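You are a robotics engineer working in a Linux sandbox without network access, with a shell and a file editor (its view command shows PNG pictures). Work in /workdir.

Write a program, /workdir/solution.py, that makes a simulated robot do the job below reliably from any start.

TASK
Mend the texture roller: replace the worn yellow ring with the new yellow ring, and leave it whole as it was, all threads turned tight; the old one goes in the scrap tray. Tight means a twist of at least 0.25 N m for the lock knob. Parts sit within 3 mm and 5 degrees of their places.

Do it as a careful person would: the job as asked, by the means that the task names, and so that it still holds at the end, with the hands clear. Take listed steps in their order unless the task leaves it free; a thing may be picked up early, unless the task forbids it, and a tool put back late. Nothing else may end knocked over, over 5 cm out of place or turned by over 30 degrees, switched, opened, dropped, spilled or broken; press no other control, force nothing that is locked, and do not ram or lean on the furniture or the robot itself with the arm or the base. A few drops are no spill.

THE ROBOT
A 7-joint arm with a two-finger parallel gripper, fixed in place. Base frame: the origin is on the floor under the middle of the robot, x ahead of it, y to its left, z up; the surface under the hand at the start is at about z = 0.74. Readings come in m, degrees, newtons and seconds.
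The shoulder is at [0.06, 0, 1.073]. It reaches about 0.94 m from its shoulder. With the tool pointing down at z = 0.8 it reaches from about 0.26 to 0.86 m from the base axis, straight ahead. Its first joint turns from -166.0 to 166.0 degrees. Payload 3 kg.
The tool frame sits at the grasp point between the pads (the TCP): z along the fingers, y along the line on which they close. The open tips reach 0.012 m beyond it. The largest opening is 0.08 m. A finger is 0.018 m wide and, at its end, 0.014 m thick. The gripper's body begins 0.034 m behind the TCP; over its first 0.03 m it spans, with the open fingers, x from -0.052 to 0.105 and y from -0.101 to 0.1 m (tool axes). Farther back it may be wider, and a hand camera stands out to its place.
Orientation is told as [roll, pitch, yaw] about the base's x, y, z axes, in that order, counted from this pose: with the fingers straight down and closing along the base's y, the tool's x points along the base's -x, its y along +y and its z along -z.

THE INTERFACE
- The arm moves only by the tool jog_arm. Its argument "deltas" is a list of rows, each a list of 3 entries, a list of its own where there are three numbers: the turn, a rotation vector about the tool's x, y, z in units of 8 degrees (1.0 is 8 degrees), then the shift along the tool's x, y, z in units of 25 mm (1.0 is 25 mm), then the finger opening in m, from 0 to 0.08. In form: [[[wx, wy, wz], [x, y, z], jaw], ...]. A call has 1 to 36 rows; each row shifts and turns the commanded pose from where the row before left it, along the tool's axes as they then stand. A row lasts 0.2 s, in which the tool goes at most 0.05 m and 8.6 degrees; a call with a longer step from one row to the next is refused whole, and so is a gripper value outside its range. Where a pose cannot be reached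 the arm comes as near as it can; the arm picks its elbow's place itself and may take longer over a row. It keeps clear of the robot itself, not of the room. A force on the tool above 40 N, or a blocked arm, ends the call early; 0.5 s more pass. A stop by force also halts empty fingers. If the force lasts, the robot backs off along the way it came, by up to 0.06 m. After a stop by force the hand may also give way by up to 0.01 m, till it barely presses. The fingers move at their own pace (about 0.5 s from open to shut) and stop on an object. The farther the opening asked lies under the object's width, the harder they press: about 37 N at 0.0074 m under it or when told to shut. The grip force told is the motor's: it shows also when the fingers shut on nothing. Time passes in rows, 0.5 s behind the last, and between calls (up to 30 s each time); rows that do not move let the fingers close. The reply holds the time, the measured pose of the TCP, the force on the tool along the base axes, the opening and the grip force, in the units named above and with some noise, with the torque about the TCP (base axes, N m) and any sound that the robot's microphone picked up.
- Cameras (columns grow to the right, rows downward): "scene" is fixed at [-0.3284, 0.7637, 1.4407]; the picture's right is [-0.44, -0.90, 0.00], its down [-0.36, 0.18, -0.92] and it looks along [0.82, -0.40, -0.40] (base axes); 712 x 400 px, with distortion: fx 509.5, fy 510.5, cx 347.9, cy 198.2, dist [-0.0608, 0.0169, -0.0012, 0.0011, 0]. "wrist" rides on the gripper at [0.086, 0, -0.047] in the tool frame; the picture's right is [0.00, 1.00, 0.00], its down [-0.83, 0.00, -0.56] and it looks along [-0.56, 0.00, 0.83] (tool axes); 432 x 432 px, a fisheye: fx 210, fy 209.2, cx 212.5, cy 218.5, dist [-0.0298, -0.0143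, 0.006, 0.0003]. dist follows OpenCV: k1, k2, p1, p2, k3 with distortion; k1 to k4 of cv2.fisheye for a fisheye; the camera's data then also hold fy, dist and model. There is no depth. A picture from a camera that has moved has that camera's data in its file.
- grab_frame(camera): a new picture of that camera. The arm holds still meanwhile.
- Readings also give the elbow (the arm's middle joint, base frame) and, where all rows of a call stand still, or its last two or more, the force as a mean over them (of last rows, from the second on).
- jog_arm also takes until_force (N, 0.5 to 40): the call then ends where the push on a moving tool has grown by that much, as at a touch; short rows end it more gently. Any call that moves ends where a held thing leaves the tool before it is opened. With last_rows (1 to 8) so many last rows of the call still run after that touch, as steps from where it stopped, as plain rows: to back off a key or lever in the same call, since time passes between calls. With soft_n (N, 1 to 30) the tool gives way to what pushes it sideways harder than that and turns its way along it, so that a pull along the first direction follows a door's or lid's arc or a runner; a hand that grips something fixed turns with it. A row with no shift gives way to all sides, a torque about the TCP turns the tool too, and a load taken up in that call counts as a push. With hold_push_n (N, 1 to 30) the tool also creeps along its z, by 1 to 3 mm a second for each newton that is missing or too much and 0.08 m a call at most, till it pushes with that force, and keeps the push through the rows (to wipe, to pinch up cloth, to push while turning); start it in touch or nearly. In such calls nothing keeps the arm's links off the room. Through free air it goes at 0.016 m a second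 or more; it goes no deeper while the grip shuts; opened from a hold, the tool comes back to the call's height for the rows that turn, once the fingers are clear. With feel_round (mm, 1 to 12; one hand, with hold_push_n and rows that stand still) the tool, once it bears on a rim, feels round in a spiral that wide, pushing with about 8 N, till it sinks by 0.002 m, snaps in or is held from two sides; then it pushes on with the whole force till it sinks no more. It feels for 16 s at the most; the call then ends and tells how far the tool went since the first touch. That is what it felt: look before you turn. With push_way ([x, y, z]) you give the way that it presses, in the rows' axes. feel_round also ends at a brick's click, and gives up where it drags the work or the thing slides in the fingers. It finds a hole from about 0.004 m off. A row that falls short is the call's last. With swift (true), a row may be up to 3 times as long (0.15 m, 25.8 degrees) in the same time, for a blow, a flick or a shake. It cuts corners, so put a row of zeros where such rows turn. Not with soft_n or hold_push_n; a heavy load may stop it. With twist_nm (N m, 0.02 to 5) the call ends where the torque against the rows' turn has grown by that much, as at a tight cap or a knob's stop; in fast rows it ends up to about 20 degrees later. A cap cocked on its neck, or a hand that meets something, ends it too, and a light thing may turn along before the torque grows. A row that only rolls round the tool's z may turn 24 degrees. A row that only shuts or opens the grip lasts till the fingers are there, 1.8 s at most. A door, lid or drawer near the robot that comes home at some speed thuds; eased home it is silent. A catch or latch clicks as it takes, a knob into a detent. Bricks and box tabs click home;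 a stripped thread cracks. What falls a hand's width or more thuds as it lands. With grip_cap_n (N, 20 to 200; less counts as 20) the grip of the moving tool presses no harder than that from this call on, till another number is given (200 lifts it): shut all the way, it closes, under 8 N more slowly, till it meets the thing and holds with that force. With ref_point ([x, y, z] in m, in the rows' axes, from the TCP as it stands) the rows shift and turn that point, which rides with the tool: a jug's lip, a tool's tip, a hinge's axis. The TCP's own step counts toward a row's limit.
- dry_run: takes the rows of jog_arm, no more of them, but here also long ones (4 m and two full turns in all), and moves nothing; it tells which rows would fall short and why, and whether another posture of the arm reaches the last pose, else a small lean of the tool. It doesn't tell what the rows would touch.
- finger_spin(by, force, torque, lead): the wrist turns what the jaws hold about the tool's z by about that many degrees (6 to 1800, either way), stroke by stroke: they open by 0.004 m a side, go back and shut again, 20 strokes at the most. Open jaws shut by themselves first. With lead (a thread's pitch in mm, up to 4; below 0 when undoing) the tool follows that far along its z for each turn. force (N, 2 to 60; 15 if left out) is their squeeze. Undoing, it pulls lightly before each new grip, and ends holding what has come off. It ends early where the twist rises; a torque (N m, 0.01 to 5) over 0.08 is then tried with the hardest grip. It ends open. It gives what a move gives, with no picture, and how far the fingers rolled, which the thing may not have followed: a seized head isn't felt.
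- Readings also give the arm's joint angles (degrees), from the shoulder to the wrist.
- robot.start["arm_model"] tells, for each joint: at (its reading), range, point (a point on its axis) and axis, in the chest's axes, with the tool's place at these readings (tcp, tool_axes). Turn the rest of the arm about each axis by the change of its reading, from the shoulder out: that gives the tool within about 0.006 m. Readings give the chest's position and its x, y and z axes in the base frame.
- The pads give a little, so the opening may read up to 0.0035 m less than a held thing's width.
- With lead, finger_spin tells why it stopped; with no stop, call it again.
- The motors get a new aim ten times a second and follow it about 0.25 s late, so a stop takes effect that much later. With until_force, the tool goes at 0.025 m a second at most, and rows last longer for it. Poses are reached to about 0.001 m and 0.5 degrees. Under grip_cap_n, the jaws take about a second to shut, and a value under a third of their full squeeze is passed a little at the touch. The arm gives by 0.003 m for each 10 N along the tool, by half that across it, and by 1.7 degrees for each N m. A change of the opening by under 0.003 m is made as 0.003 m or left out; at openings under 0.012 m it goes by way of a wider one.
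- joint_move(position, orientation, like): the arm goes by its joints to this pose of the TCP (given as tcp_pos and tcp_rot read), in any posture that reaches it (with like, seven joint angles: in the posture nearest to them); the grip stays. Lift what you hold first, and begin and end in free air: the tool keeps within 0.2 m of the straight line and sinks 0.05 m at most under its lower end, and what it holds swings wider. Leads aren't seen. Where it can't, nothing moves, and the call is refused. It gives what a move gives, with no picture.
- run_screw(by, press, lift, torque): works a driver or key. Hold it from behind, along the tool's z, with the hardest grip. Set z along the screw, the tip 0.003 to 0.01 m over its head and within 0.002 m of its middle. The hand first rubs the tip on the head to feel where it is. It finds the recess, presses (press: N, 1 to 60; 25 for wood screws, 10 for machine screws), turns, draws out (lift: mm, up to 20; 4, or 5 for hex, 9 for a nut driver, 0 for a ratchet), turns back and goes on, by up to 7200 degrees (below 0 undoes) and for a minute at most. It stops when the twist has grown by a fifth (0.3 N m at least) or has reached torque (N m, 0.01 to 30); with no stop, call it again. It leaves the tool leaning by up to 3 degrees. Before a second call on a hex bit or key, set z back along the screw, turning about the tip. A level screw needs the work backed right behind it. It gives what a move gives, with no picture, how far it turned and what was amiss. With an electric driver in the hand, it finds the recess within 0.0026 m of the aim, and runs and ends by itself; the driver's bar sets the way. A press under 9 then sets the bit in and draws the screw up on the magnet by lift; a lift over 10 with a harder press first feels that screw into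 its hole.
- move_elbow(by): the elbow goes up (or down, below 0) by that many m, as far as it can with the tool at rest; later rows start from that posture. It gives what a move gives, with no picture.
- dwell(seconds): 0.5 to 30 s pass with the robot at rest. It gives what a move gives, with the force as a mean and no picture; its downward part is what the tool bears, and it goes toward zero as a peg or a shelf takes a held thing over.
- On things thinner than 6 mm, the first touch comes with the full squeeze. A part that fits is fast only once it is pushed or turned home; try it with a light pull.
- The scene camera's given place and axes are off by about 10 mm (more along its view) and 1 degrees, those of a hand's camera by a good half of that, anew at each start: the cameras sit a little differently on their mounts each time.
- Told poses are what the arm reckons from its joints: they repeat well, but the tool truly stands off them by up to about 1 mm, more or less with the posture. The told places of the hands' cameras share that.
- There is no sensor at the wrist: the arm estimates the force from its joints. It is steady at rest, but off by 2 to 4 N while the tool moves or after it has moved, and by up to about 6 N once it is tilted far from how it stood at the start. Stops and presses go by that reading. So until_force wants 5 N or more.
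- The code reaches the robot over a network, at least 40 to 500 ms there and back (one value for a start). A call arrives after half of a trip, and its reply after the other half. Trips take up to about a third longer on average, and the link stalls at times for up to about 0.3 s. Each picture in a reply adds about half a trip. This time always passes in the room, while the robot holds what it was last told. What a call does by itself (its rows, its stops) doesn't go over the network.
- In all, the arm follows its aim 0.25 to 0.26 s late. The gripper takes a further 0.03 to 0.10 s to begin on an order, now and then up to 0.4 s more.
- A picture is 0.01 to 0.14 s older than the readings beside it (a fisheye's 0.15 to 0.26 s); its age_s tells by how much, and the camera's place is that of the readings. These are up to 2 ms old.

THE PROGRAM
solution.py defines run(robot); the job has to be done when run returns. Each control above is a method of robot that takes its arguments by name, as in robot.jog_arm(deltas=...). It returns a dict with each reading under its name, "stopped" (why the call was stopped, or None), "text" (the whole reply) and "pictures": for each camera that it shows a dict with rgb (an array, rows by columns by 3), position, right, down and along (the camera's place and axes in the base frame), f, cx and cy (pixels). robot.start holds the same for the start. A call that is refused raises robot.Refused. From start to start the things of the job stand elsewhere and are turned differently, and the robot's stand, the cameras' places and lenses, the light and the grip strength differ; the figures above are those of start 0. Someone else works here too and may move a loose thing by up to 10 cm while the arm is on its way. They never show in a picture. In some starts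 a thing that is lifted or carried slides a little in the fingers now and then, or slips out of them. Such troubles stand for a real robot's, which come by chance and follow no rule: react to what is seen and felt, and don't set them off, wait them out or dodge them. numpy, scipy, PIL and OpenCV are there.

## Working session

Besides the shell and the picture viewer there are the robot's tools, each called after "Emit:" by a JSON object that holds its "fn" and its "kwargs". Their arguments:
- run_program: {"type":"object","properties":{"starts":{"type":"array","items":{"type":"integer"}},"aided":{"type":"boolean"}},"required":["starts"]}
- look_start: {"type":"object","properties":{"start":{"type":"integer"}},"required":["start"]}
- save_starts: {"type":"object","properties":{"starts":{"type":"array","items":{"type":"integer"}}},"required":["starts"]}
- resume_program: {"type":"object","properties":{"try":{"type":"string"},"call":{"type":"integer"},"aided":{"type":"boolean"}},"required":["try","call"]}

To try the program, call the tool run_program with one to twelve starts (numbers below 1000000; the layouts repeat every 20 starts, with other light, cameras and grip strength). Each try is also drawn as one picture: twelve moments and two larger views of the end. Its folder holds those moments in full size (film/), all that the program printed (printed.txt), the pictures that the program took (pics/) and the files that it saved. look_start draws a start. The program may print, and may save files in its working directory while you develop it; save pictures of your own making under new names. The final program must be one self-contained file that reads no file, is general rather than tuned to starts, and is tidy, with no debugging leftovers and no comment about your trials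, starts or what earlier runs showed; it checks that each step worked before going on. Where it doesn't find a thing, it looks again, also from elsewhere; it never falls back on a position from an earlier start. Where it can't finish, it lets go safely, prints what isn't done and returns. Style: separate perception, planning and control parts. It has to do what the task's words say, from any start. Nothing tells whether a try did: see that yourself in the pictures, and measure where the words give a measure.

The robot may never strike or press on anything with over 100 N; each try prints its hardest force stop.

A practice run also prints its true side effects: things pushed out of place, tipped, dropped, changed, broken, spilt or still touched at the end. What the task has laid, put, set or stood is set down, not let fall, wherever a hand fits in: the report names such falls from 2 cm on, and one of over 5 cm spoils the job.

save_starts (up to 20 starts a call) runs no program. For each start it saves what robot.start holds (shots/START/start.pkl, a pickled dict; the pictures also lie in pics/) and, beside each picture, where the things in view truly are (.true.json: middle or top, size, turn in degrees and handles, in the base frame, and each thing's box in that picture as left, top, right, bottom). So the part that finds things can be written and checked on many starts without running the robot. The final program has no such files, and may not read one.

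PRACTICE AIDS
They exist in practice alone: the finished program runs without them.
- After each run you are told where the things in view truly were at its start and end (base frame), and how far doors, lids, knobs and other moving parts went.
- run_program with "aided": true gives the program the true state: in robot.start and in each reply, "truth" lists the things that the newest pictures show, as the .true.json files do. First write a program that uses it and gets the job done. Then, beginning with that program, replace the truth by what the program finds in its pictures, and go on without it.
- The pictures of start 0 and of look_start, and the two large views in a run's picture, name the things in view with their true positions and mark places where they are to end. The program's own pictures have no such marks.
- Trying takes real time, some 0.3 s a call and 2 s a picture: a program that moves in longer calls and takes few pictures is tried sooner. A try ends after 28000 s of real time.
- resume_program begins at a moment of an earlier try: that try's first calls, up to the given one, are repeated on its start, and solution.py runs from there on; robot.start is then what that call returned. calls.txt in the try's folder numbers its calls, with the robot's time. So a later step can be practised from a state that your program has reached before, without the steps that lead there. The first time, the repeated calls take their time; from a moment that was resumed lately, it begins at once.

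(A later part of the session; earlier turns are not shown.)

```bash
cd /workdir && cat src/e_plan.py src/f_choose.py
```

```text
# ======================================================================================
# Planning
# ======================================================================================

def chain(a, b, radius, count):
    """Balls (x, y, z, radius) in a row."""
    return np.c_[np.linspace(a, b, count), np.full(count, radius)]


def prism(outline, half_y, step):
    """Surface points (x, y, z, 0) of an x-z outline that is drawn out along y."""
    outline = np.array(outline, float)
    rim = np.vstack([np.linspace(a, b, int(np.linalg.norm(b - a) / step) + 1, endpoint=False)
                     for a, b in zip(outline, np.roll(outline, -1, 0))])
    inner = (rim + rim.mean(0))[::2] / 2
    slices = np.linspace(-half_y, half_y, 2 * int(half_y / step) + 3)
    return np.array([(x, y, z, 0) for y in slices for x, z in rim]
                    + [(x, y, z, 0) for y in (-half_y, half_y) for x, z in inner])


# The arm's outline: the hand in tool axes, the wrist and forearm from the wrist's centre.
HAND = np.vstack([
    prism([(-.018, -.035), (.018, -.035), (.031, -.085), (.029, -.104), (-.029, -.104),
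           (-.031, -.085)], .102, .017),
    prism([(-.052, -.042), (-.029, -.042), (-.029, -.085), (-.052, -.085)], .022, .022),
    prism([(.108, -.065), (.083, -.084), (.071, -.064), (.095, -.044)], .016, .017),
    chain((.03, 0, -.09), (.08, 0, -.072), .007, 5),
    chain((0, 0, -.125), (0, 0, -.16), .046, 2),
    chain((-.013, -.068, -.122), (.013, -.068, -.122), .024, 2),
    chain((0, .05, -.113), (0, .092, -.113), .018, 3)])
WRIST = np.vstack([chain((.088, 0, .03), (.088, 0, -.055), .048, 4),
                   chain((0, -.01, 0), (.044, -.01, 0), .05, 2)])
FOREARM = np.vstack([chain((0, .03, 0), (0, .08, 0), .056, 3),
                     chain((0, .09, -.05), (0, .075, -.15), .037, 4),
                     chain((0, .045, -.18), (0, 0, -.23), .058, 2),
                     chain((0, 0, -.28), (0, 0, -.34), .065, 2)])
FINGER_BALLS = 6


def least_step(slopes, error):
    """The smallest joint steps that make up for errors of the tool's pose."""
    damped = np.swapaxes(slopes, 1, 2) @ slopes + 1e-5 * np.eye(6)
    return (slopes @ np.linalg.solve(damped, error[..., None]))[..., 0]


class Kinematics:
    """The arm's model. Joint angles are in radians, one posture to a row."""

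    def __init__(self, start):
        model, chest = start['arm_model'], np.array(start['chest position'])
        self.at, self.limits = np.radians(model['at']), np.radians(model['range'])
        self.points, self.axes = np.array(model['point']) + chest, unit(model['axis'])
        self.tcp = np.array(model['tcp']) + chest
        self.tool = Rotation.from_matrix(np.array(model['tool_axes']).T).as_matrix()
        self.shoulder = self.points[0]
        self.crosses = [np.cross(np.eye(3), axis) for axis in self.axes]

    def forward(self, q):
        """The tool's place and axes, and a point on and the direction of each joint's axis."""
        turn, shift = np.tile(np.eye(3), (len(q), 1, 1)), np.zeros((len(q), 3))
        points, axes = np.empty((2, len(q), 7, 3))
        for i, cross in enumerate(self.crosses):
            points[:, i], axes[:, i] = turn @ self.points[i] + shift, turn @ self.axes[i]
            a = (q[:, i] - self.at[i])[:, None, None]
            turn = turn @ (np.eye(3) + np.sin(a) * cross + (1 - np.cos(a)) * (cross @ cross))
            shift = points[:, i] - turn @ self.points[i]
        return turn @ self.tcp + shift, turn @ self.tool, points, axes

    def solve(self, q, p, axes, rounds=50):
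        """Postures near q with the tool at the given poses, and which of them get there."""
        q, p = np.array(q), np.broadcast_to(p, (len(q), 3))
        axes, todo = np.broadcast_to(axes, (len(q), 3, 3)), np.arange(len(q))
        for _ in range(rounds):
            at, has, points, directions = self.forward(q[todo])
            error = np.c_[p[todo] - at, turn_between(has, axes[todo])]
            off = np.linalg.norm(error, axis=1) > 1e-4
            slopes = np.concatenate([np.cross(directions, at[:, None] - points), directions], 2)[off]
            todo = todo[off]
            if not len(todo):
                break
            step = least_step(slopes, error[off])
            barred = np.where(step < 0, q[todo] <= self.limits[:, 0], q[todo] >= self.limits[:, 1])
            if barred.any():
                step = least_step(slopes * ~barred[..., None], error[off])
            step /= np.maximum(1, np.abs(step).max(1, keepdims=True) / 0.3)
            q[todo] = np.clip(q[todo] + step, *self.limits.T)
        return q, ~np.isin(np.arange(len(q)), todo)

    def follow(self, q, *poses):
        """The postures that the arm takes from q on straight ways through poses, or None."""
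        at, has = self.forward(q[None])[:2]
        postures = [q[None]]
        for pose in straight_ways([(at[0], has[0]), *poses], 0.015, 4):
            posture, reached = self.solve(postures[-1], *pose, rounds=8)
            if not reached[0]:
                return None
            postures.append(posture)
        return np.vstack(postures)

    def seeds(self, p, axes, swing):
        """Rough postures for poses, with the elbow swung aside by an angle."""
        bearing = heading_of(p - self.shoulder)
        q = np.tile([0.0, 35, swing, 85, 0, 50, 0], (len(p), 1))
        q[:, 0] = bearing - 0.7 * swing
        q[:, 6] = wrap(bearing - hand_heading(axes) + 225) - 45
        return np.clip(np.radians(q), *self.limits.T)

    def body(self, q, opening, load=()):
        """Centres and radii of the balls that outline the fingers, hand, load and forearm."""
        p, tool, points, axes = self.forward(q)
        sixth = axes[:, 5]
        wrist = np.stack([np.cross(axes[:, 6], sixth), sixth, axes[:, 6]], 2)
        forearm = np.stack([np.cross(sixth, axes[:, 4]), sixth, axes[:, 4]], 2)
        fingers = np.vstack([chain((0, side * (opening / 2 + .008), .004),
                                   (0, side * (opening / 2 + .016), -.028), .01, FINGER_BALLS // 2)
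                             for side in (-1, 1)])
        links = ((p, tool, np.vstack([fingers, HAND, *load])), (points[:, 5], wrist, WRIST),
                 (points[:, 5], forearm, FOREARM))
        return (np.concatenate([origin[:, None] + balls[:, :3] @ np.swapaxes(frame, 1, 2)
                                for origin, frame, balls in links], 1),
                np.concatenate([balls[:, 3] for _, _, balls in links]))


@dataclass
class Reach:
    """A planned pose of the tool, with the posture there and at the hover height over it."""
    p: np.ndarray
    choice: np.ndarray          # heading, lean and whatever else was chosen
    joints: np.ndarray
    hover_joints: np.ndarray
    cost: float
    obstacles: list
    opening: float

    @property
    def hover(self):
        return at_height(self.p, max(self.p[2], HOVER))

    @property
    def axes(self):
        return hand_axes(*self.choice[:2])


HOVER = TABLE + 0.2             # a held part clears the whole roller at this height of the TCP
BERTH, LEAST_GAP = 0.035, 0.002


class Planner:
    """Chooses postures and ways that keep within the joints' ranges and clear of obstacles."""

    def __init__(self, kinematics):
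        self.arm = kinematics
        self.random = np.random.default_rng(0)
        self.shunned = []                   # postures in which something went wrong
        self.ranges = np.degrees(kinematics.limits)
        self.ranges[3] = 29, 160            # the elbow neither stretched nor folded
        self.ranges[5, 0] = 2               # the wrist not stretched

    def strain(self, q, obstacles, opening):
        """What postures cost for being awkward or near obstacles; 100 or more is not allowed."""
        angles = np.degrees(q)
        room = np.minimum(angles - self.ranges[:, 0], self.ranges[:, 1] - angles)
        return ((np.clip(1 - room / 18, 0, None) ** 2).sum(1) + 100 * (room.min(1) < 2.5)
                + (angles[:, 2] / 85) ** 2 + self.crowding(q, obstacles, opening))

    def crowding(self, q, obstacles, opening):
        centres, radii = self.arm.body(q, opening)
        height = (centres[..., 2] - radii)[:, FINGER_BALLS:].min(1) - TABLE
        cost = np.clip(1 - height / 0.008, 0, None) + 100 * (height < LEAST_GAP)
        for obstacle in obstacles:
            gap = (obstacle.distance(centres) - radii).min(1)
            cost += 2 * np.clip(1 - gap / BERTH, 0, None) ** 2 + 100 * (gap < LEAST_GAP)
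        return cost

    def reach(self, joints, choices, place, wish, obstacles, opening, spread=None):
        """The reachable choices, the best first.

        A choice is a row that begins with heading and lean; place(choices) gives the TCP for
        each and wish(choices) a cost. With spread, good choices are also varied by that much.
        """
        choices = np.array(choices, float)
        p, axes = place(choices), hand_axes(*choices.T[:2])
        seeds = np.vstack([np.tile(joints, (len(p), 1))]
                          + [self.arm.seeds(p, axes, swing) for swing in (-45, 0, 45)])
        bounds = np.r_[-np.inf, choices.min(0)[1:]], np.r_[np.inf, choices.max(0)[1:]]
        choices, kept = np.tile(choices, (4, 1)), np.empty((0, 8 + choices.shape[1]))
        for _ in range(1 if spread is None else 7):
            q, reached = self.arm.solve(seeds, place(choices), hand_axes(*choices.T[:2]))
            q, choices = q[reached], choices[reached]
            if len(q):
                cost = (self.strain(q, obstacles, opening) + wish(choices)
                        + 0.25 * np.linalg.norm(q - joints, axis=1)
                        + sum(2 * (np.abs(q - bad).max(1) < 0.4) for bad in self.shunned))
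                kept = np.vstack([kept, np.c_[cost, q, choices]])
                kept = kept[np.argsort(kept[:, 0])[:40]]
            if spread is None or not len(kept):
                break
            parents = np.repeat(kept, 8, 0)
            seeds = self.random.normal(parents[:, 1:8], 0.25)
            choices = np.clip(self.random.normal(parents[:, 8:], spread), *bounds)
        given = set()
        for row in kept[kept[:, 0] < 100]:
            q, choice = row[1:8], row[8:]
            if tuple(choice) not in given:
                p = place(choice[None])[0]
                way = self.arm.follow(q, (at_height(p, max(p[2], HOVER)), hand_axes(*choice[:2])))
                if self.is_free(way, obstacles, opening):
                    given.add(tuple(choice))
                    yield Reach(p, choice, q, way[-1], row[0], obstacles, opening)

    def is_free(self, way, obstacles, opening):
        return way is not None and self.crowding(way, obstacles, opening).max() < 100

    def keeps_off(self, way, goal, from_table, from_things, load=()):
        centres, radii = self.arm.body(way, goal.opening, load)
        return (centres[..., 2] - radii).min() > TABLE + from_table and all(
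            (thing.distance(centres) - radii).min() > from_things for thing in goal.obstacles)

    def leads_to(self, joints, poses, goal, slack):
        """Whether the way through some poses to a goal is free and ends about as well as planned."""
        way = self.arm.follow(joints, *poses, (goal.p, goal.axes))
        if way is None:
            return False
        strain = self.strain(np.vstack([way[1:], goal.joints]), goal.obstacles, goal.opening)
        return strain[:-1].max() < 100 and strain[-2] < strain[-1] + slack

    def low_route(self, joints, start, end, goal, load):
        """Poses that take a load up to one place and on to another near a goal, or None.

        The route keeps to the height of the lower place for as long as the obstacles allow.
        """
        axes = self.arm.forward(joints[None])[1][0]
        lift, turn = self.arm.follow(joints, (start, axes)), turn_between(axes, goal.axes)
        for high in (0, 0.075, 0.14, 0.22, 1) if lift is not None else ():
            ramp = np.minimum(np.array([high, high + 0.04]) / (apart(start, end) + 1e-6), 1)
            shares = [0, *(1 - ramp[::-1] if end[2] > start[2] else ramp), 1]
            route = [(at_height(start + share * (end - start), place[2]),
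                      Rotation.from_rotvec(share * turn).as_matrix() @ axes)
                     for share, place in zip(shares, (start, start, end, end))]
            way = self.arm.follow(lift[-1], *route[1:])
            if (way is not None and self.keeps_off(way, goal, 0.02, 0.012, load) and self.leads_to(
                    lift[-1], route[1:] + [(at_height(goal.p, end[2]), goal.axes)], goal, 1.0)):
                return route
        return None

    def swing(self, joints, goal):
        """Two postures with the fingers down, over the present one and over a goal, between
        which the joints can turn freely; or None."""
        ends = np.array([joints, goal.hover_joints])
        places, axes = self.arm.forward(ends)[:2]
        upright = hand_axes(hand_heading(axes), np.zeros(2))
        radius = apart(places, self.arm.shoulder)[:, None]
        outward = (places - self.arm.shoulder) * [1, 1, 0] / radius
        for farthest, height in product((0.75, 0.65, 0.55), HOVER + np.array([0.04, 0.1, 0.18])):
            vias = places + outward * (np.clip(radius, 0.45, farthest) - radius)
            vias[:, 2] = np.maximum(vias[:, 2], height)
            ways = [self.arm.follow(q, pose) for q, pose in zip(ends, zip(vias, upright))]
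            if all(self.is_free(way, goal.obstacles, goal.opening) for way in ways):
                if self.keeps_off(np.linspace(ways[0][-1], ways[1][-1], 40), goal, 0.1, 0.04):
                    return ways[0][-1], ways[1][-1]
        return None


LEAN = 46.0                     # leant this far, the hand reaches past the spindle to any ring
LEAN_RANGE = -30.0, 50.0        # the leans at which the hand can come down to the table
HEADINGS = np.arange(-180.0, 180, 15)


def level_lean(kind, axis):
    """The hand's lean at which a part is upright, from its bore's direction in the tool's axes."""
    lean = np.degrees(np.arctan2(axis[..., 0], -axis[..., 2]))
    return lean if kind.hub else (lean + 80) % 180 - 80


def overreach(lean):
    return np.abs(lean - np.clip(lean, *LEAN_RANGE))


def tips_depth(axes):
    """How far the fingers reach down under the TCP."""
    return 0.012 * np.abs(axes[..., 2, 2]) + 0.009 * np.abs(axes[..., 2, 0])


@dataclass
class Hold:
    """A part in the hand: its middle and bore in the tool's axes."""
    part: Part
    offset: np.ndarray
    axis: np.ndarray

    @classmethod
    def of(cls, part, pose, p, axes):
        return cls(part, (pose.centre - p) @ axes, pose.axis @ axes)

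    def pose(self, p, axes):
        return Pose(p + axes @ self.offset, self.part.kind.upward(axes @ self.axis))

    @property
    def level_lean(self):
        return level_lean(self.part.kind, self.axis)

    @property
    def balls(self):
        """The part's outline in the tool's axes."""
        half, radial = self.part.kind.height / 2, circle(self.axis[None], np.ones((1, 3)), 12)[0][0]
        return np.c_[self.offset + (self.part.kind.radius - half / 2) * radial, np.full(12, half)]

    def resting(self, spots, axes):
        """Where the TCP is when the part, or else a fingertip, touches down on a place."""
        p = spots + self.part.kind.clearance(axes @ self.axis)[..., None] * UP - axes @ self.offset
        p[..., 2] = np.maximum(p[..., 2], spots[..., 2] + tips_depth(axes))
        return p


def opening_for(kind, spare=0.014):
    return min(0.08, 2 * kind.radius + spare)


def grip_point(kind, pose, axes):
    """Where the TCP goes to take a part across its middle, clear of what the part lies on."""
    p = pose.centre - 0.004 * axes[..., 2]
    if abs(pose.tilt - 90) > 90 - FLAT:
        p[..., 2] = (pose.centre[..., 2] - kind.height / 2 + tips_depth(axes)
                     + (0.004 if kind.height > 0.015 else 0.0015))
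    else:
        p[..., 2] = np.maximum(p[..., 2], TABLE + tips_depth(axes) + 0.002)
    return p


def combine(*options):
    """All rows that take one entry from each of the options."""
    return np.array([np.hstack(row) for row in product(*options)])


class Tactics:
    """Chooses where and how parts are taken and set down."""

    def __init__(self, planner, bench):
        self.planner, self.bench = planner, bench

    def grip(self, joints, part, pose, lean):
        """How to take a flat part with a given lean, or None."""
        return first(self.planner.reach(
            joints, combine(HEADINGS, [lean]),
            lambda rows: grip_point(part.kind, pose, hand_axes(*rows.T)), lambda rows: 0,
            self.bench.obstacles(part), opening_for(part.kind, 0.024)))

    def any_grip(self, joints, part):
        """How to take a loose part, however it lies, so that it can best be righted; or None.

        Where there is little room, the fingers open less and take the part nearer their tips.
        """
        kind, pose = part.kind, part.pose
        most = 0.006 if kind.height > 0.015 or pose.tilt > FLAT else 0.0

        def place(rows):
            axes = hand_axes(*rows.T[:2])
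            return grip_point(kind, pose, axes) - rows[:, 2:] * axes[..., 2]

        def wish(rows):
            axis = pose.axis @ hand_axes(*rows.T[:2])
            askew = np.degrees(np.arcsin(np.minimum(np.abs(axis[:, 1]), 1)))
            return (0.15 * overreach(level_lean(kind, axis)) + (askew / 5) ** 2
                    + 100 * (askew > 15) + 200 * rows[:, 2])

        choices = combine(heading_of(pose.axis) + HEADINGS, np.linspace(*LEAN_RANGE, 6), {0, most})
        return first(goal for spare in (0.024, 0.01) for goal in self.planner.reach(
            joints, choices, place, wish, self.bench.obstacles(part), opening_for(kind, spare),
            spread=[5, 3, 0.001]))

    def spot(self, joints, part, lean):
        """A free place on the table from which a part can well be taken with a lean, or None."""
        bench = self.bench
        spots, room = bench.places[::6, ::6].reshape(-1, 3), bench.room[::6, ::6].ravel()
        good = ((room > 0.05) & (np.abs(apart(spots, bench.axis) - 0.21) < 0.09)
                & (apart(spots, bench.tray.centre) > 0.16))
        for other in bench.others(part):
            good &= apart(spots, other.pose.centre) > (0.12 if other is bench.new else 0.095)
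        if not good.any():
            return None
        heading = hand_heading(self.planner.arm.forward(joints[None])[1][0])
        goal = first(self.planner.reach(
            joints, combine(heading + np.arange(-90, 91, 45), [lean], np.c_[spots, room][good]),
            lambda rows: grip_point(part.kind, Pose(rows[:, 2:5] + part.kind.height / 2 * UP, UP),
                                    hand_axes(*rows.T[:2])),
            lambda rows: 2 * apart(rows[:, 2:], bench.axis) + 6 * np.maximum(0.11 - rows[:, 5], 0),
            bench.obstacles(part), opening_for(part.kind, 0.024)))
        return None if goal is None else goal.choice[2:5]

    def carry(self, joints, hold, spot):
        """The best ways to set the held part on a place.

        It is set upright if the hand can lean nearly that far, else on its edge.
        """
        best = hold.level_lean
        if overreach(best) > 35:
            best -= 90 * np.sign(best)
        leans = {np.clip(best, LEAN_RANGE[0] + less, LEAN_RANGE[1] - less / 2) for less in (0, 5, 10)}
        heading = hand_heading(self.planner.arm.forward(joints[None])[1][0])
        return islice(self.planner.reach(
            joints, combine(heading + HEADINGS, leans),
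            lambda rows: hold.resting(spot, hand_axes(*rows.T)),
            lambda rows: 0.15 * np.abs(rows[:, 1] - best),
            self.bench.obstacles(), opening_for(hold.part.kind)), 10)
```

```bash
cd /workdir && cat src/g_arm.py
```

```text
# ======================================================================================
# Control
# ======================================================================================

class Dropped(Trouble):
    """The held part has left the fingers."""


class Arm:
    """The robot's controls in terms of poses in the base frame."""

    def __init__(self, robot):
        self.robot, self.reading = robot, robot.start
        self.kinematics = Kinematics(robot.start)
        self.aim = self.p, self.axes    # the pose that the motors are told to hold
        self.jaw = min(self.width, 0.08)
        self.holding = False
        self.camera_error = np.zeros(6)
        origin, axes = View(robot.start['pictures']['wrist']).told
        self.camera_on_tool = self.axes.T @ (origin - self.p), self.axes.T @ axes

    @property
    def p(self):
        return np.array(self.reading['tcp_pos'], float)

    @property
    def axes(self):
        return axes_from_reading(self.reading['tcp_rot'])

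    @property
    def joints(self):
        return np.radians(self.reading['joint angles'])

    @property
    def width(self):
        return self.reading['width']

    def call(self, control, **arguments):
        """Use a control; return why it stopped early, if it did."""
        try:
            self.reading = getattr(self.robot, control)(**arguments)
        except self.robot.Refused as refusal:
            self.aim = self.p, self.axes
            raise Trouble(f'{control} was refused: {refusal}') from None
        stopped = self.reading['stopped']
        if stopped or np.linalg.norm(self.p - self.aim[0]) > 0.004:
            self.aim = self.p, self.axes
        if self.holding and (self.width < 0.025 or 'left the tool' in (stopped or '')):
            self.holding = False
            raise Dropped('the part has left the fingers')
        return stopped

    def jog(self, poses, step=0.03, **options):
        """Go through some poses in straight ways; return why that stopped early, if it did."""
        way = straight_ways([self.aim, *poses], step, 7)
        for begin in range(0, len(way), 36):
            rows = []
            for pose in way[begin:begin + 36]:
                before, frame = self.aim
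                rows.append([(np.degrees(turn_between(frame, pose[1])) @ frame / 8).tolist(),
                             ((pose[0] - before) @ frame / 0.025).tolist(), self.jaw])
                self.aim = pose
            stopped = self.call('jog_arm', deltas=rows, **options)
            if stopped:
                return stopped
        return None

    def go(self, *poses):
        """Go through free air by way of some poses."""
        if self.jog(poses) or np.linalg.norm(self.p - poses[-1][0]) > 0.005:
            raise Trouble('the hand did not get to its place')

    def slide(self, *places):
        """Go through free air by way of some places, without turning."""
        self.go(*((p, self.aim[1]) for p in places))

    def feel(self, p, step, force=6):
        """Go toward a place until the hand touches something; return whether it did."""
        return self.jog([(p, self.aim[1])], step, until_force=force) is not None

    def settle(self, p, axes):
        """Nudge the hand until it reads as being at a pose close by."""
        for gain in (1, 0.5, 0.5):
            shift, turn = p - self.p, turn_between(self.axes, axes)
            if np.linalg.norm(shift) < 0.0008 and angle_of(turn) < 0.6:
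                return
            self.jog([(self.aim[0] + gain * shift,
                       Rotation.from_rotvec(gain * turn).as_matrix() @ self.aim[1])])

    def swing_to(self, joints):
        """Go by the joints to a posture."""
        p, axes = (each[0] for each in self.kinematics.forward(joints[None])[:2])
        stopped = self.call('joint_move', position=p.tolist(), like=np.degrees(joints).tolist(),
                            orientation=reading_from_axes(axes).tolist())
        self.aim = self.p, self.axes
        if stopped or np.linalg.norm(self.p - p) > 0.005:
            raise Trouble('the arm did not get to its posture')

    def feel_round(self, width_mm):
        """Press the held part down and feel round for the way in; return whether it was found."""
        stopped = self.call('jog_arm', deltas=[[[0, 0, 0], [0, 0, 0], self.jaw]] * 4, hold_push_n=8,
                            feel_round=width_mm, push_way=(-UP @ self.axes).tolist())
        self.aim = self.p, self.axes
        return 'sank' in (stopped or '')

    def spin(self, turns, torque):
        """Screw what is between the fingers down or up; return why that stopped early, or ''."""
        self.holding = False
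        stopped = self.call('finger_spin', by=360 * turns, lead=float(np.sign(turns)) * PITCH_MM,
                            force=25, torque=torque)
        self.aim, self.jaw = (self.p, self.axes), min(self.width, 0.08)
        return stopped or ''

    def set_jaw(self, opening, **options):
        self.jaw, self.holding = opening, False
        self.call('jog_arm', deltas=[[[0, 0, 0], [0, 0, 0], opening]], **options)

    def picture(self, camera='wrist'):
        self.call('dwell', seconds=0.5)
        return self.view_of(self.robot.grab_frame(camera=camera), camera)

    def view_of(self, reply, camera):
        if camera != 'wrist':
            return View(reply['pictures'][camera])
        view = View(reply['pictures'][camera], self.camera_on_tool, self.width)
        view.correct(self.camera_error)
        view.mask_hand()
        return view
```

```bash
cd /workdir && cat src/h_job.py
```

```text
LOOK = 0.06                     # the hand takes its last look from this far over its goal
STRAIGHT_DOWN = 35.0            # leant this far, the hand camera looks straight down

# The round of looks over the roller: turn from its bearing, lean, way back and height.
SURVEY = ((-180, 0, 0.12, 0.36), (-270, 0, 0, 0.23), (-180, 0, 0, 0.23), (-90, 0, 0, 0.23),
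          (0, 0, 0, 0.23), (-20, 46, 0, 0.21), (-10, 35, 0.05, 0.36))


def need(thing, missing):
    if thing is None:
        raise Trouble(missing)
    return thing


class Skills:
    """Getting about, looking, taking and setting down."""

    def __init__(self, robot):
        self.arm = Arm(robot)
        self.planner = Planner(self.arm.kinematics)
        self.bench = self.tactics = self.hold = self.goal = None

    # ---- getting about ------------------------------------------------------------------

    def rise(self):
        """Lift the hand straight up; fingers that are shut on nothing open first."""
        arm = self.arm
        if self.hold is None and arm.jaw < 0.02:
            arm.set_jaw(0.065)
        if arm.p[2] < HOVER - 0.005:
            arm.slide(at_height(arm.aim[0], HOVER))

    def travel(self, goal, *places):
        """Bring the hand to the hover pose over a goal, and on by way of some places."""
        arm, self.goal = self.arm, goal
        self.rise()
        if self.hold is None:
            arm.jaw = goal.opening
        if not self.planner.leads_to(arm.joints, [(goal.hover, goal.axes)], goal, 0.3):
            here, there = need(self.planner.swing(arm.joints, goal), 'there is no free way')
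            arm.go(tuple(each[0] for each in arm.kinematics.forward(here[None])[:2]))
            arm.swing_to(there)
        arm.go(*((p, goal.axes) for p in (goal.hover, *places)))

    def loosen(self):
        """Return how high the TCP has to rise before the held part can go sideways.

        A part on the spindle is first drawn up gently, till it is nearly off.
        """
        arm = self.arm
        lowest = self.hold.resting(TABLE * UP, arm.axes)[2]
        if apart(arm.p, self.bench.axis) > 0.03:
            return lowest + LOOK
        nearly = at_height(arm.aim[0], lowest + STUD_TOP - 0.005)
        if arm.p[2] < nearly[2] and all(arm.feel(nearly, 0.005, 15) for _ in range(4)):
            raise Trouble(f'the {self.hold.part.name} does not come off the spindle')
        return lowest + STUD_TOP + 0.02

    def bring(self, spot, short, height):
        """Carry the held part, as low as can be, to a little short of a place and over it.

        Returns the goal at which the part rests on that place.
        """
        arm, tried = self.arm, []
        start = at_height(arm.aim[0], max(self.loosen(), arm.p[2]))
        for goal in self.tactics.carry(arm.joints, self.hold, spot):
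            end, self.goal = goal.p - short * level(goal.choice[0]) + height * UP, goal
            route = self.planner.low_route(arm.joints, start, end, goal, self.hold.balls)
            if route is not None:
                arm.go(*route)
                return goal
            tried.append((goal, end))
        goal, end = need(first(tried), f'there is no way on for the {self.hold.part.name}')
        self.travel(goal, at_height(end, goal.hover[2]), end)
        return goal

    def check_way_down(self, p, goal, but=None):
        way = self.arm.kinematics.follow(self.arm.joints, (p, goal.axes))
        if not self.planner.is_free(way, self.bench.obstacles(but), goal.opening):
            raise Trouble('the way down is not free')

    # ---- looking ------------------------------------------------------------------------

    def look_from(self, p, heading, lean, obstacles):
        """A picture with the TCP at a place, the hand turned as nearly as it can to a heading."""
        goals = self.planner.reach(
            self.arm.joints, combine(heading + HEADINGS, [lean]),
            lambda rows: np.tile(p, (len(rows), 1)),
            lambda rows: 0.03 * np.abs(rows[:, 0] - heading), obstacles, 0.08)
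        self.travel(need(first(goals), 'a place to look from is out of reach'))
        return self.arm.picture()

    def looks_down(self, places, height):
        """Pictures from a height over some places, or from as near as is free and within reach."""
        arm, shoulder = self.arm, self.arm.kinematics.shoulder
        for place in places:
            out = (place - shoulder) * [1, 1, 0]
            eye = at_height(shoulder + unit(out) * np.clip(np.linalg.norm(out), 0.4, 0.85),
                            TABLE + height)
            goal = first(self.planner.reach(
                arm.joints, combine(hand_heading(arm.axes) + HEADINGS, [STRAIGHT_DOWN], [0, 0.12]),
                lambda rows: eye + rows[:, 2:] * UP - hand_axes(*rows.T[:2]) @ arm.camera_on_tool[0],
                lambda rows: 8 * rows[:, 2], self.bench.obstacles(), 0.08))
            if goal is not None:
                self.travel(goal, goal.p)
                yield arm.picture()

    def glimpses(self):
        """The start's pictures, then new ones from round the robot."""
        for camera in ('wrist', 'scene'):
            yield self.arm.view_of(self.arm.robot.start, camera)
        for bearing in (0, 55, 110, -55, -110):
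            yield self.look_from(0.42 * level(bearing) + (TABLE + 0.42) * UP, bearing - 180, 0, [])
            yield self.arm.picture('scene')

    def survey(self):
        """Find the roller, look at it from all round, and learn the camera and the bench."""
        arm, missing = self.arm, 'the roller is not found'
        arm.camera_error = np.zeros(6)
        sightings = (find_roller(view, np.zeros(3), 1.0, 0.005) for view in self.glimpses())
        roller = need(next((place for place in sightings if place is not None), None), missing)
        views = []
        for turn, lean, back, height in SURVEY:
            bearing = heading_of(roller - arm.kinematics.shoulder)
            views.append(self.look_from(roller - back * level(bearing) + height * UP, bearing + turn,
                                        lean, [Post(roller, 0.04, TABLE + SEATS[-1] + 0.005)]))
            if len(views) == 1:
                roller = need(find_roller(views[0], roller, 0.2, 0.002), missing)
        arm.camera_error, spots = calibrate(views)
        for view in views:
            view.mask_hand()
        self.bench = Bench(views, spots, need(find_roller(views[0], roller, 0.05, 0.001), missing))
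        self.tactics = Tactics(self.planner, self.bench)

    def round_roller(self, *offsets):
        """Places at given distances from the roller and turns from its bearing."""
        bearing = heading_of(self.bench.axis - self.arm.kinematics.shoulder)
        return [self.bench.axis + far * level(bearing + turn) for far, turn in offsets]

    def scan(self, place):
        """Pictures from over a place, then from all over the table."""
        return self.looks_down([place] + self.round_roller(
            (0.2, 180), (0.2, -70), (0.2, 70), (0.5, 100), (0.5, -100)), 0.37)

    def search(self, part):
        """Find a part whose place is not known, however it lies."""
        bench, tried = self.bench, []
        for view in self.scan(part.trace):
            bench.refresh(view)
            for guess in (pose for anyhow in (False, True)
                          for pose in bench.spot_part(view, part, view.origin, 0.35, anyhow)[:3]):
                if len(tried) > 8 or any(apart(guess.centre, place) < 0.015 for place in tried):
                    continue
                tried.append(guess.centre)
                away = heading_of(guess.centre - bench.axis)
                sides = guess.centre + 0.06 * level(away + np.array([-100, 0, 100]))
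                views = list(self.looks_down(sides, max(guess.centre[2] - TABLE + 0.16, 0.19)))
                if len(views) > 1 and bench.pin_down(views, part, guess):
                    return
        raise Trouble(f'the {part.name} is not found')

    def search_tray(self):
        for view in self.scan(self.arm.p):
            self.bench.tray = find_tray([view], view.origin, 0.4)
            if self.bench.tray is not None:
                return
        raise Trouble('the scrap tray is not found')

    def look_at_hold(self):
        """Take a picture and measure how the held part sits in the fingers."""
        view, hold = self.arm.picture(), self.hold
        kind, expected = hold.part.kind, hold.pose(*view.tool)
        pose, support = max((fit_disc([view], kind, Pose(expected.centre - down * UP, expected.axis),
                                      0.002, 0.003) for down in (0, 0.008)), key=lambda fit: fit[1])
        tilted, better = fit_disc([view], kind, pose, 0.002, 0.002, 0.12)
        if better > support + 0.05:
            pose, support = tilted, better
        if support > 0.25:
            pose.centre = blend(expected.centre, pose.centre, view.origin)
            self.hold = Hold.of(hold.part, pose, *view.tool)
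        return view

    # ---- taking and setting down --------------------------------------------------------

    def close_on(self, part, pose):
        """Shut the fingers; return whether they hold the part across its middle."""
        arm = self.arm
        arm.set_jaw(0.0, grip_cap_n=40)
        if -0.005 < arm.width - 2 * part.kind.radius < 0.002:
            arm.holding, self.hold = True, Hold.of(part, pose, arm.p, arm.axes)
            self.bench.take_away(part)
        return arm.holding

    def lose(self, part):
        """Note that a part has to be looked for."""
        self.bench.take_away(part)
        self.bench.loose.append(part)
        part.trace = self.arm.p

    def grasp(self, part, pose, p, goal):
        """Come down round a part and close the fingers on it."""
        arm = self.arm
        if arm.feel(p, 0.004):
            if arm.p[2] > p[2] + 0.004:
                self.lose(part)
                raise Trouble(f'the hand met something over the {part.name}')
            p = at_height(p, arm.p[2] + 0.0015)
        for lift in (0, 0.002):
            arm.settle(p + lift * UP, goal.axes)
            if self.close_on(part, pose):
                return
            arm.set_jaw(goal.opening)
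        self.lose(part)
        raise Trouble(f'the fingers did not close on the {part.name}')

    def take(self, part, goal):
        """Grip a loose part; return False if it turns out to lie otherwise than thought."""
        bench, expected = self.bench, part.pose
        self.travel(goal, goal.p + LOOK * UP)
        view = self.arm.picture()
        if not (bench.confirm(view, part) or bench.find_flat(view, part, expected.centre, 0.15)):
            self.lose(part)
            raise Trouble(f'the {part.name} is not where it was')
        bench.refresh(view, part)
        if apart(part.pose.centre, expected.centre) > 0.012 or part.pose.axis @ expected.axis < 0.98:
            return False
        p = goal.p + part.pose.centre - expected.centre
        self.check_way_down(p, goal, part)
        self.grasp(part, part.pose, p, goal)
        return True

    def let_go(self):
        kind, self.hold = self.hold.part.kind, None
        self.arm.set_jaw(opening_for(kind))

    def set_down(self, spot, goal):
        """Lower the held part until it rests on a place, and let go."""
        arm, part = self.arm, self.hold.part
        p = self.hold.resting(spot, goal.axes)
        if apart(arm.p, p) > 0.004:
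            arm.slide(at_height(p, arm.aim[0][2]))
        self.check_way_down(at_height(p, max(p[2], goal.p[2])), goal)
        rests = arm.feel(p + 0.004 * UP, 0.005) or arm.feel(p - 0.01 * UP, 0.001)
        if not rests or arm.p[2] > p[2] + 0.007:
            raise Trouble(f'the {part.name} did not come to rest at the expected height')
        tilt = self.hold.pose(arm.p, arm.axes).tilt
        self.let_go()
        self.lose(part)
        if tilt < FLAT:
            part.pose = Pose(spot + part.kind.height / 2 * UP, UP)

    def lean_for(self, part):
        """The lean with which a part is brought to its place."""
        return 0.0 if part.kind in (KNOB, WORN) else LEAN

    def lay(self):
        """Lay the held part on a free spot of the table."""
        bench, part = self.bench, self.hold.part
        spot = need(self.tactics.spot(self.arm.joints, part, self.lean_for(part)),
                    f'there is no room for the {part.name}')
        bench.reserve(spot)
        goal = self.bring(spot, 0, LOOK)
        bench.refresh(self.look_at_hold())
        if any(thing.distance(spot) < part.kind.radius + 0.02 for thing in bench.obstacles()):
            raise Trouble(f'the spot for the {part.name} is taken')
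        self.set_down(spot, goal)

    def shift(self, part):
        """Take a loose part in any way and lay it where it is easy to take."""
        goal = need(self.tactics.any_grip(self.arm.joints, part), f'the {part.name} is out of reach')
        if self.take(part, goal):
            self.lay()

    def fetch(self, part):
        """Take a loose part as its place needs it, or else lay it where that can be done.

        Returns whether the part is now in the hand.
        """
        goal = self.tactics.grip(self.arm.joints, part, part.pose, self.lean_for(part))
        if goal is not None and goal.cost > 2:
            other = self.tactics.any_grip(self.arm.joints, part)
            if other is not None and other.cost < goal.cost - 1.5:
                goal = None
        if goal is not None:
            return self.take(part, goal)
        self.shift(part)
        return False


class Job(Skills):
    """Takes, over and over, the step that the state of the bench calls for."""

    def __init__(self, robot):
        super().__init__(robot)
        self.scrapped = self.tight = self.inspected = False

    def take_off(self):
        """Take the top part off the spindle and lay it on the table."""
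        arm, bench, part = self.arm, self.bench, self.bench.stack[-1]
        pose = bench.seat(part.kind, len(bench.stack) - 1)
        goal = need(self.tactics.grip(arm.joints, part, pose, LEAN),
                    f'the {part.name} is out of reach')
        self.travel(goal)
        view = arm.picture()
        bench.refresh(view)
        shift = find_stud(view, bench.axis) - bench.axis
        self.check_way_down(goal.p + shift, goal, part)
        arm.slide(at_height(goal.p + shift, max(goal.p[2] + 0.01, TABLE + STUD_TOP + 0.005)))
        self.grasp(part, Pose(pose.centre + shift, UP), goal.p + shift, goal)
        self.lay()

    def spin_knob(self, height, turns, torque):
        """Centre the fingers round the knob and spin it; return why that stopped early, or ''."""
        arm, bench, knob = self.arm, self.bench, self.bench.wanted[-1]
        p = bench.axis + (SEATS[-2] + height) * UP
        if apart(arm.p, p) > 0.006 or arm.axes[2, 2] > -0.99:
            goal = self.tactics.grip(arm.joints, knob, bench.seat(KNOB, len(BUILD) - 1), 0.0)
            self.travel(need(goal, 'the lock knob is out of reach'))
        upright = hand_axes(hand_heading(arm.axes), 0.0)
        if arm.jog([(p, upright)], 0.004, until_force=8):
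            raise Trouble('the hand met something at the lock knob')
        arm.settle(p, upright)
        stopped = arm.spin(turns, torque)
        if arm.width < 1.5 * KNOB.radius:
            self.lose(knob)
            raise Trouble('the lock knob is not on its stud')
        return stopped

    def unscrew(self):
        """Spin the knob off its stud and lay it on the table."""
        arm, knob, self.tight = self.arm, self.bench.wanted[-1], False
        if not any('come off' in self.spin_knob(min(0.015 + 0.003 * count, 0.022), -2.5, 1.0)
                   for count in range(6)):
            raise Trouble('the lock knob does not come off')
        if not self.close_on(knob, Pose(arm.p + 0.005 * arm.axes[:, 2], UP)):
            self.lose(knob)
            raise Trouble('the lock knob is not in the fingers')
        self.lay()

    def scrap(self):
        """Set the worn ring down in the tray."""
        arm, bench, part = self.arm, self.bench, self.bench.worn
        if bench.tray.holds(part.pose) and self.tactics.any_grip(arm.joints, part) is None:
            self.scrapped = True
        elif self.fetch(part):
            for _ in range(3):
                tray = bench.tray
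                goal = self.bring(tray.centre + TRAY_FLOOR * UP, 0.06, 0.085)
                found = find_tray([self.look_at_hold()], tray.centre, 0.13)
                if found is None:
                    self.lay()
                    bench.tray = None
                    return
                bench.tray = found
                if apart(found.centre, tray.centre) < 0.012:
                    self.set_down(found.centre + TRAY_FLOOR * UP, goal)
                    self.scrapped = True
                    return

    def line_up(self, height):
        """Hold the part just over the stud; return the TCP's place with the part at a height."""
        arm, bench = self.arm, self.bench
        goal = self.bring(bench.axis + height * UP, 0.08, STUD_TOP + 0.025 - height)
        view = self.look_at_hold()
        if self.hold.pose(*view.tool).tilt > 5:
            raise Trouble(f'the {self.hold.part.name} sits askew in the fingers')
        p = self.hold.resting(find_stud(view, bench.axis) + height * UP, goal.axes)
        over = p + (STUD_TOP + 0.007 - height) * UP
        arm.slide(at_height(over, max(over[2] + 0.008, arm.aim[0][2])), over)
        arm.settle(over, goal.axes)
        return p

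    def put_on(self):
        """Thread the next part on the spindle, down to its seat."""
        arm, bench, index = self.arm, self.bench, len(self.bench.stack)
        part = bench.wanted[index]
        if not self.fetch(part):
            return
        p = self.line_up(SEATS[index])
        touched = arm.feel(at_height(arm.aim[0], p[2] - 0.01), 0.002)
        for above, width in ((0.004, 4), (0.007, 5), (0.007, 7)):
            if arm.p[2] > p[2] + above:
                arm.feel_round(width)
        if not touched or abs(arm.p[2] - p[2]) > 0.007:
            raise Trouble(f'the {part.name} did not go down to its seat')
        self.let_go()
        bench.stack.append(part)

    def start_knob(self):
        """Set the knob on the stud and give it its first turns."""
        arm, knob = self.arm, self.bench.wanted[-1]
        if not self.fetch(knob):
            return
        p = self.line_up(STUD_TOP)
        found = arm.feel(at_height(arm.aim[0], p[2] - 0.009), 0.001) and arm.feel_round(5)
        if not -0.007 < arm.p[2] - p[2] < (0.001 if found else -0.002):
            raise Trouble('the lock knob did not meet its thread')
        self.hold = None
        self.bench.stack.append(knob)
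        arm.spin(1.5, 2 * TIGHT_NM)

    def tighten(self):
        """Spin the knob down, and try once more that it is tight."""
        for _ in range(4):
            if self.spin_knob(0.019, 2.5, 2 * TIGHT_NM):
                break
        self.tight = any('torque asked for' in self.spin_knob(0.017, 0.25, margin * TIGHT_NM)
                         for margin in (2, 1.6))
        if not self.tight:
            self.unscrew()
            raise Trouble('the lock knob did not get tight')

    def inspect(self):
        """Look at the finished roller and into the tray."""
        bench = self.bench
        views = list(self.looks_down(self.round_roller((0.17, 145), (0.17, 215)), 0.33))
        if not any(roller_match(view, bench.axis[None, None]) > 0.3 for view in views):
            raise Trouble('the rings do not show in their order')
        if not bench.knob_is_home(views):
            self.unscrew()
            raise Trouble('the lock knob was not all the way down')
        for view in self.looks_down([bench.tray.centre], 0.3):
            bench.tray = find_tray([view], bench.tray.centre, 0.13)
            self.scrapped = (bench.tray is not None
                             and bench.find_flat(view, bench.worn, bench.tray.centre, 0.05))
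        if not self.scrapped:
            self.lose(bench.worn)
            raise Trouble('the worn yellow ring is not seen in the scrap tray')
        self.inspected = True

    def next_step(self):
        """A word on the step that comes next, and the step; None when the job is done."""
        bench = self.bench
        if bench is None:
            return 'look at the bench', self.survey
        if self.hold is not None:
            return f'lay the {self.hold.part.name} down', self.lay
        if bench.tray is None:
            return 'look for the scrap tray', self.search_tray
        for part in bench.loose:
            if part.pose is None:
                return f'look for the {part.name}', partial(self.search, part)
        for part in bench.loose:
            if not bench.lies_well(part) and not (part is bench.worn and self.scrapped):
                return f'lay the {part.name} straight', partial(self.shift, part)
        if bench.stack != bench.wanted[:len(bench.stack)]:
            top = bench.stack[-1]
            return f'take off the {top.name}', self.unscrew if top.kind == KNOB else self.take_off
        if not self.scrapped:
            return 'put the worn yellow ring in the scrap tray', self.scrap
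        if bench.stack != bench.wanted:
            part = bench.wanted[len(bench.stack)]
            return f'put on the {part.name}', self.start_knob if part.kind == KNOB else self.put_on
        if not self.tight:
            return 'turn the lock knob tight', self.tighten
        if not self.inspected:
            return 'look the work over', self.inspect
        return None

    def work(self):
        """Take the steps, each a few times at most; return the one that is left, or None."""
        failures = Counter()
        for _ in range(150):
            word, step = self.next_step() or (None, None)
            if word is None or failures[word] > 4:
                break
            print(word)
            self.goal = None
            try:
                step()
            except Dropped:
                print(f'  the {self.hold.part.name} has slipped out of the fingers')
                self.lose(self.hold.part)
                self.hold = None
            except Trouble as trouble:
                print(f'  trouble: {trouble}')
                failures[word] += 1
                if self.goal is not None:
                    self.planner.shunned.append(self.goal.joints)
        return word

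    def leave(self):
        """Set down what is still held, and lift the hand clear."""
        arm = self.arm
        if self.hold is not None:
            with suppress(Trouble):
                arm.feel(at_height(arm.aim[0], TABLE), 0.004)
            with suppress(Trouble):
                self.let_go()
        with suppress(Trouble):
            self.rise()
            arm.slide(arm.aim[0] + 0.05 * UP)


def run(robot):
    job = Job(robot)
    left = job.work()
    job.leave()
    print('done' if left is None else f'not done: {left}, and the steps after that')
```

```bash
cd /workdir && cat dev/drv_log.py dev/build.sh dev/lg.sh dev/ed.py dev/showv.py dev/slips.py; ls runs | tail -12
```

```text
# ---- practice logging ----
import pickle, time, builtins, traceback, sys
LOG=open('log.txt','w'); np.set_printoptions(precision=4,suppress=True,linewidth=250,legacy='1.25')
def log(*a): builtins.print(*a,file=LOG,flush=True)
def print(*a):
    log('##',*a); t=' '.join(map(str,a))
    if 'trouble' in t or 'done' in t or 'slipped' in t or 'INJECT' in t: builtins.print(t)
STATE={'n':0,'pic':0,'truth':None,'job':None}
class Spy:
    def __init__(s,r): s._r=r; s.start=r.start; s.Refused=r.Refused
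    def __getattr__(s,name):
        def f(**k):
            STATE['n']+=1
            try: o=getattr(s._r,name)(**k)
            except s.Refused as e: log(STATE['n'],name,'REFUSED',e); raise
            if name=='grab_frame':
                STATE['truth']=o.get('truth'); return o
            if name=='dwell': return o
            a={x:y for x,y in k.items() if x not in('deltas','like','orientation','position','push_way')}
            extra=[l for l in o['text'].split('\n') if not l.startswith(('t:','tcp','ft_','width','finger_f','joint','elbow','chest','stopped','done'))]
            log(STATE['n'],name[:6],len(k.get('deltas',[])),a or '','t%.0f'%o['t'],o['tcp_pos'],o['tcp_rot'],'F',o['ft_force'],'w',o['width'],(o['stopped'] or '')[:150],'|'.join(extra)[:260],np.round(o['joint angles']) if name in('finger_spin','joint_move') else '')
            return o
        return f
_picture=Arm.picture
def picture(self,camera='wrist'):
    v=_picture(self,camera); STATE['pic']+=1; j=STATE['job']
    d=dict(v.__dict__); d['rgb']=np.uint8(v.rgb); d['clear']=np.uint8(v.clear)
    pickle.dump((d,STATE['truth'],j.hold and (j.hold.part.name,j.hold.offset,j.hold.axis)),open('v%03d.pkl'%STATE['n'],'wb')); log(STATE['n'],'PICTURE',np.degrees(self.joints).round())
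    return v
Arm.picture=picture
def terr(c):
    T=[t for t in STATE['truth'] or [] if 'centre' in t]
    if not T: return ''
    t=min(T,key=lambda t:np.linalg.norm(np.array(t['centre'])-c)); return '%s err %s tilt %s'%(t['name'],((c-t['centre'])*1e3).round(1),t.get('tilt'))
def spy(name,show,owner=None):
    f=getattr(owner,name) if owner else globals()[name]
    def g(*a,**k):
        t=time.process_time(); r=f(*a,**k); t=time.process_time()-t; s=show(r,*a,**k)
        if s: log('    ',name,s,'(%.0fs)'%t if t>2 else '')
        return r
    if owner: setattr(owner,name,g)
    else: globals()[name]=g
def pstr(p): return p and '%s tilt %.0f %s'%(p.centre,p.tilt,terr(p.centre))
def show_fit(r,views,kind,pose,shift,rise=0,tilt=0):
    who=sys._getframe(2).f_code.co_name
    if who=='confirm' and r[1]>0.45 or who in('<listcomp>','<genexpr>','spot_part') and sys._getframe(3).f_code.co_name!='pin_down': return ''
    return '%s %s %.2f moved %s tilt %.1f %s'%(who,kind.colour,r[1],((r[0].centre-pose.centre)*1e3).round(1),r[0].tilt,terr(r[0].centre))
spy('fit_disc',show_fit)
spy('find_stud',lambda r,v,a:str(((r-a)*1e3).round(2)))
spy('find_tray',lambda r,*a:'None' if r is None else '%s %.1f'%(r.centre,r.heading))
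spy('calibrate',lambda r,v:'%s %s'%((r[0][:3]*1e3).round(2),np.degrees(r[0][3:]).round(2)))
spy('fingertip_shift',lambda r,*a:'None' if r is None else str((r*1e3).round(2)))
spy('spot_part',lambda r,b,v,part,*a,**k:'%s: %s'%(part.name,[pstr(p) for p in r[:3]]),Bench)
spy('pin_down',lambda r,b,v,part,g:'%s %s %s'%(part.name,r,pstr(part.pose)),Bench)
spy('knob_is_home',lambda r,*a:str(r),Bench)
_reach=Planner.reach
def reach(self,*a,**k):
    who=sys._getframe(2).f_code.co_name; n=0
    for g in _reach(self,*a,**k):
        n+=1; log('     plan',who,'%s cost %.2f %s %s'%(g.choice[:3].round(3),g.cost,g.p.round(3),np.degrees(g.joints).round())); yield g
    if not n: log('     plan',who,'NONE')
Planner.reach=reach
spy('low_route',lambda r,*a:'None' if r is None else ' '.join(str(p.round(3)) for p,_ in r),Planner)
spy('blend',lambda r,e,s,eye:'%s %s'%(((r-e)*1e3).round(1),terr(r)))
_next=Job.next_step
def next_step(self):
    log('-- call',STATE['n']); return _next(self)
Job.next_step=next_step
def run(robot):
    STATE['job']=job=Job(Spy(robot))
    try:
        left=job.work(); job.leave(); print('done' if left is None else f'not done: {left}')
    except Exception: log(traceback.format_exc()); raise
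#!/bin/bash
# build solution.py from the sections, with optional practice drivers appended
cd /workdir; cat src/*.py "$@" > solution.py; python3 -m py_compile solution.py && rm -rf __pycache__; wc -l solution.py
#!/bin/bash
# lg.sh run first last : condensed log between call numbers
awk -v a=$2 -v b=$3 '/^[0-9]+ /{n=$1} n>=a && n<=b' /workdir/runs/$1/log.txt | sed "s/mean force: \[[^]]*\]//; s/the force on the tool changed by as much as was asked[^|]*/FORCE/; s/jog_ar //; s/{'until_force': \([0-9]*\)}/uf\1/; s/, /,/g" | grep -v "^-- call" | cut -c1-${4:-160}

def edit(path, pairs):
    path='/workdir/src/'+path
    s=open(path).read()
    for a,b in pairs:
        if isinstance(a,tuple):
            assert s.count(a[0])==1,(path,a,s.count(a[0]))
            i=s.index(a[0]); j=s.index(a[1],i) if a[1] else len(s)
            s=s[:i]+b+s[j:]
        else:
            assert s.count(a)==1,(path,a,s.count(a)); s=s.replace(a,b)
    open(path,'w').write(s)
exec(open('/workdir/dev/load.py').read())
def vload(run,n):
    d,t,h=pickle.load(open(f'/workdir/runs/{run}/v{n:03d}.pkl','rb'))
    v=View.__new__(View); v.__dict__.update(d); v.rgb=v.rgb.astype(np.float32); v.clear=v.clear.astype(np.float32); v._edges={}
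    return v,t,h
def crop(v,c=None,half=70,scale=4):
    im=np.uint8(v.rgb)
    if c is None: return cv2.resize(im,None,fx=half*2*scale/432,fy=half*2*scale/432,interpolation=cv2.INTER_CUBIC)
    u=np.int32(v.project(np.array(c,float))); im=np.pad(im,((half,half),(half,half),(0,0)))
    u=np.clip(u,0,431)
    return cv2.resize(im[u[1]:u[1]+2*half,u[0]:u[0]+2*half],None,fx=scale,fy=scale,interpolation=cv2.INTER_CUBIC)
def sheet(ims,cols=3,out='/workdir/view/z.png'):
    while len(ims)%cols: ims.append(np.zeros_like(ims[0]))
    cv2.imwrite(out,np.vstack([np.hstack(ims[i:i+cols]) for i in range(0,len(ims),cols)])[...,::-1])
if __name__=='__main__' and len(sys.argv)>2:
    sheet([crop(vload(sys.argv[1],int(n))[0],None,54,4) for n in sys.argv[2:]],min(3,len(sys.argv)-2))
import glob,re,sys
for f in sorted(glob.glob('/workdir/runs/0*/log.txt')):
    if int(f.split('/')[3][:3])<int(sys.argv[1]): continue
    L=open(f).read().split('\n'); step=''
    for i,l in enumerate(L):
        if l.startswith('## ') and not l.startswith('##  '): step=l[3:]
        if 'slipped out' in l or 'has left the fingers' in l:
            j=max(k for k in range(i) if re.match(r'\d+ (jog|joint|finger)',L[k]))
            m=re.search(r' t(\d+) (\[.*?\])',L[j])
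            out=''
            for k in range(i,min(i+90,len(L))):
                if 'pin_down' in L[k] and 'True' in L[k] or 'find_lying' in L[k] and 'array' in L[k]: out=L[k].strip()[:150]; break
            print(f.split('/')[3],'|',step,'| call',L[j].split()[0],m.group(2),'|',out)
014_start114
014_start116
014_start117
014_start119
015_start101
015_start107
015_start109
015_start110
015_start112
015_start113
015_start115
015_start119
```

```bash
cd /workdir && cat runs/015_start110/printed.txt; grep -n "feel_round\|sank\|force" runs/015_start115/log.txt | cut -c1-330 | tail -12
```

```text
  the green ring has slipped out of the fingers
  the worn yellow ring has slipped out of the fingers
  trouble: the way down is not free
  the green ring has slipped out of the fingers
done
391:245 jog_ar 1  t718 [0.3192, -0.746, 0.8895] [0.0, 45.9, 164.9] F [-0.2, 4.3, -0.6] w 0.0623  mean force: [-0.19, 4.34, -0.7] 
399:250 jog_ar 15 {'until_force': 6} t728 [0.1377, -0.7652, 0.7557] [-0.1, 0.2, -164.9] F [1.8, 2.7, 2.9] w 0.0623   
400:251 jog_ar 1 {'grip_cap_n': 40} t730 [0.1376, -0.7652, 0.7555] [-0.1, 0.2, -164.9] F [1.9, 2.7, 3.0] w 0.0393  mean force: [1.87, 2.71, 2.92] 
415:256 jog_ar 16 {'until_force': 6} t742 [0.3211, -0.7463, 0.9073] [-0.2, 0.2, -164.4] F [-0.6, 2.6, 0.6] w 0.0393 stopped in row 11: the force on the tool changed by as much as was asked; the commanded pose now lies on the row's line, as far along as the tool got  
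416:257 jog_ar 4 {'hold_push_n': 8, 'feel_round': 5} t752 [0.321, -0.7461, 0.9066] [0.0, 0.4, -165.6] F [1.8, -2.0, 0.4] w 0.0393 stopped in row 4: the force on the tool passed its limit at 43 N (the readings are from after the stop); the commanded pose is now the measured one mean force: [0.08, 1.51, 5.79]|the tool went since t
417:258 finger 0 {'by': 540.0, 'lead': 1.5, 'force': 25, 'torque': 0.5} t791 [0.3215, -0.7459, 0.9047] [0.3, 0.2, -166.2] F [0.0, 3.2, 0.3] w 0.0605  mean force: [0.03, 3.23, 0.29]|stops so far: 1, the hardest at 43 N|fingers rolled: 540.0|strokes: 4 [-58.  61. -25.  51.  23.  72.  88.]
420:259 jog_ar 1 {'until_force': 8} t792 [0.3216, -0.7463, 0.902] [0.3, 0.2, -166.2] F [0.0, 1.9, 1.0] w 0.0605  stops so far: 1, the hardest at 43 N 
421:260 finger 0 {'by': 900.0, 'lead': 1.5, 'force': 25, 'torque': 0.5} t854 [0.3222, -0.7461, 0.8983] [0.8, -0.3, -166.9] F [0.7, 2.9, -0.4] w 0.0605  mean force: [0.68, 3.03, -0.46]|stops so far: 1, the hardest at 43 N|fingers rolled: 900.0|strokes: 6 [-58.  61. -26.  52.  24.  70.  88.]
422:261 jog_ar 1 {'until_force': 8} t856 [0.3206, -0.7462, 0.9018] [0.0, 0.2, -166.9] F [0.1, 4.1, 0.4] w 0.0605  stops so far: 1, the hardest at 43 N 
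424:263 finger 0 {'by': 900.0, 'lead': 1.5, 'force': 25, 'torque': 0.5} t925 [0.3221, -0.746, 0.8984] [0.1, 0.5, 14.0] F [0.9, 2.5, -0.7] w 0.0598 the twist at the wrist rose to the torque asked for mean force: [0.78, 2.57, -0.7]|stops so far: 1, the hardest at 43 N|fingers rolled: 757.0|strokes: 7 [-70.  60.  -1.  51.   0.  70.
425:264 jog_ar 1 {'until_force': 8} t926 [0.3219, -0.7459, 0.9002] [-0.2, 0.1, 14.0] F [0.5, 3.8, -0.1] w 0.0598  stops so far: 1, the hardest at 43 N 
426:265 finger 0 {'by': 90.0, 'lead': 1.5, 'force': 25, 'torque': 0.5} t938 [0.3204, -0.7463, 0.8994] [0.0, -0.1, 10.2] F [0.5, 3.9, 0.8] w 0.0587 the twist at the wrist rose to the torque asked for mean force: [0.55, 3.77, 0.63]|stops so far: 1, the hardest at 43 N|fingers rolled: 1.0|strokes: 2 [-70.  59.  -1.  51.   1.  70. -
```

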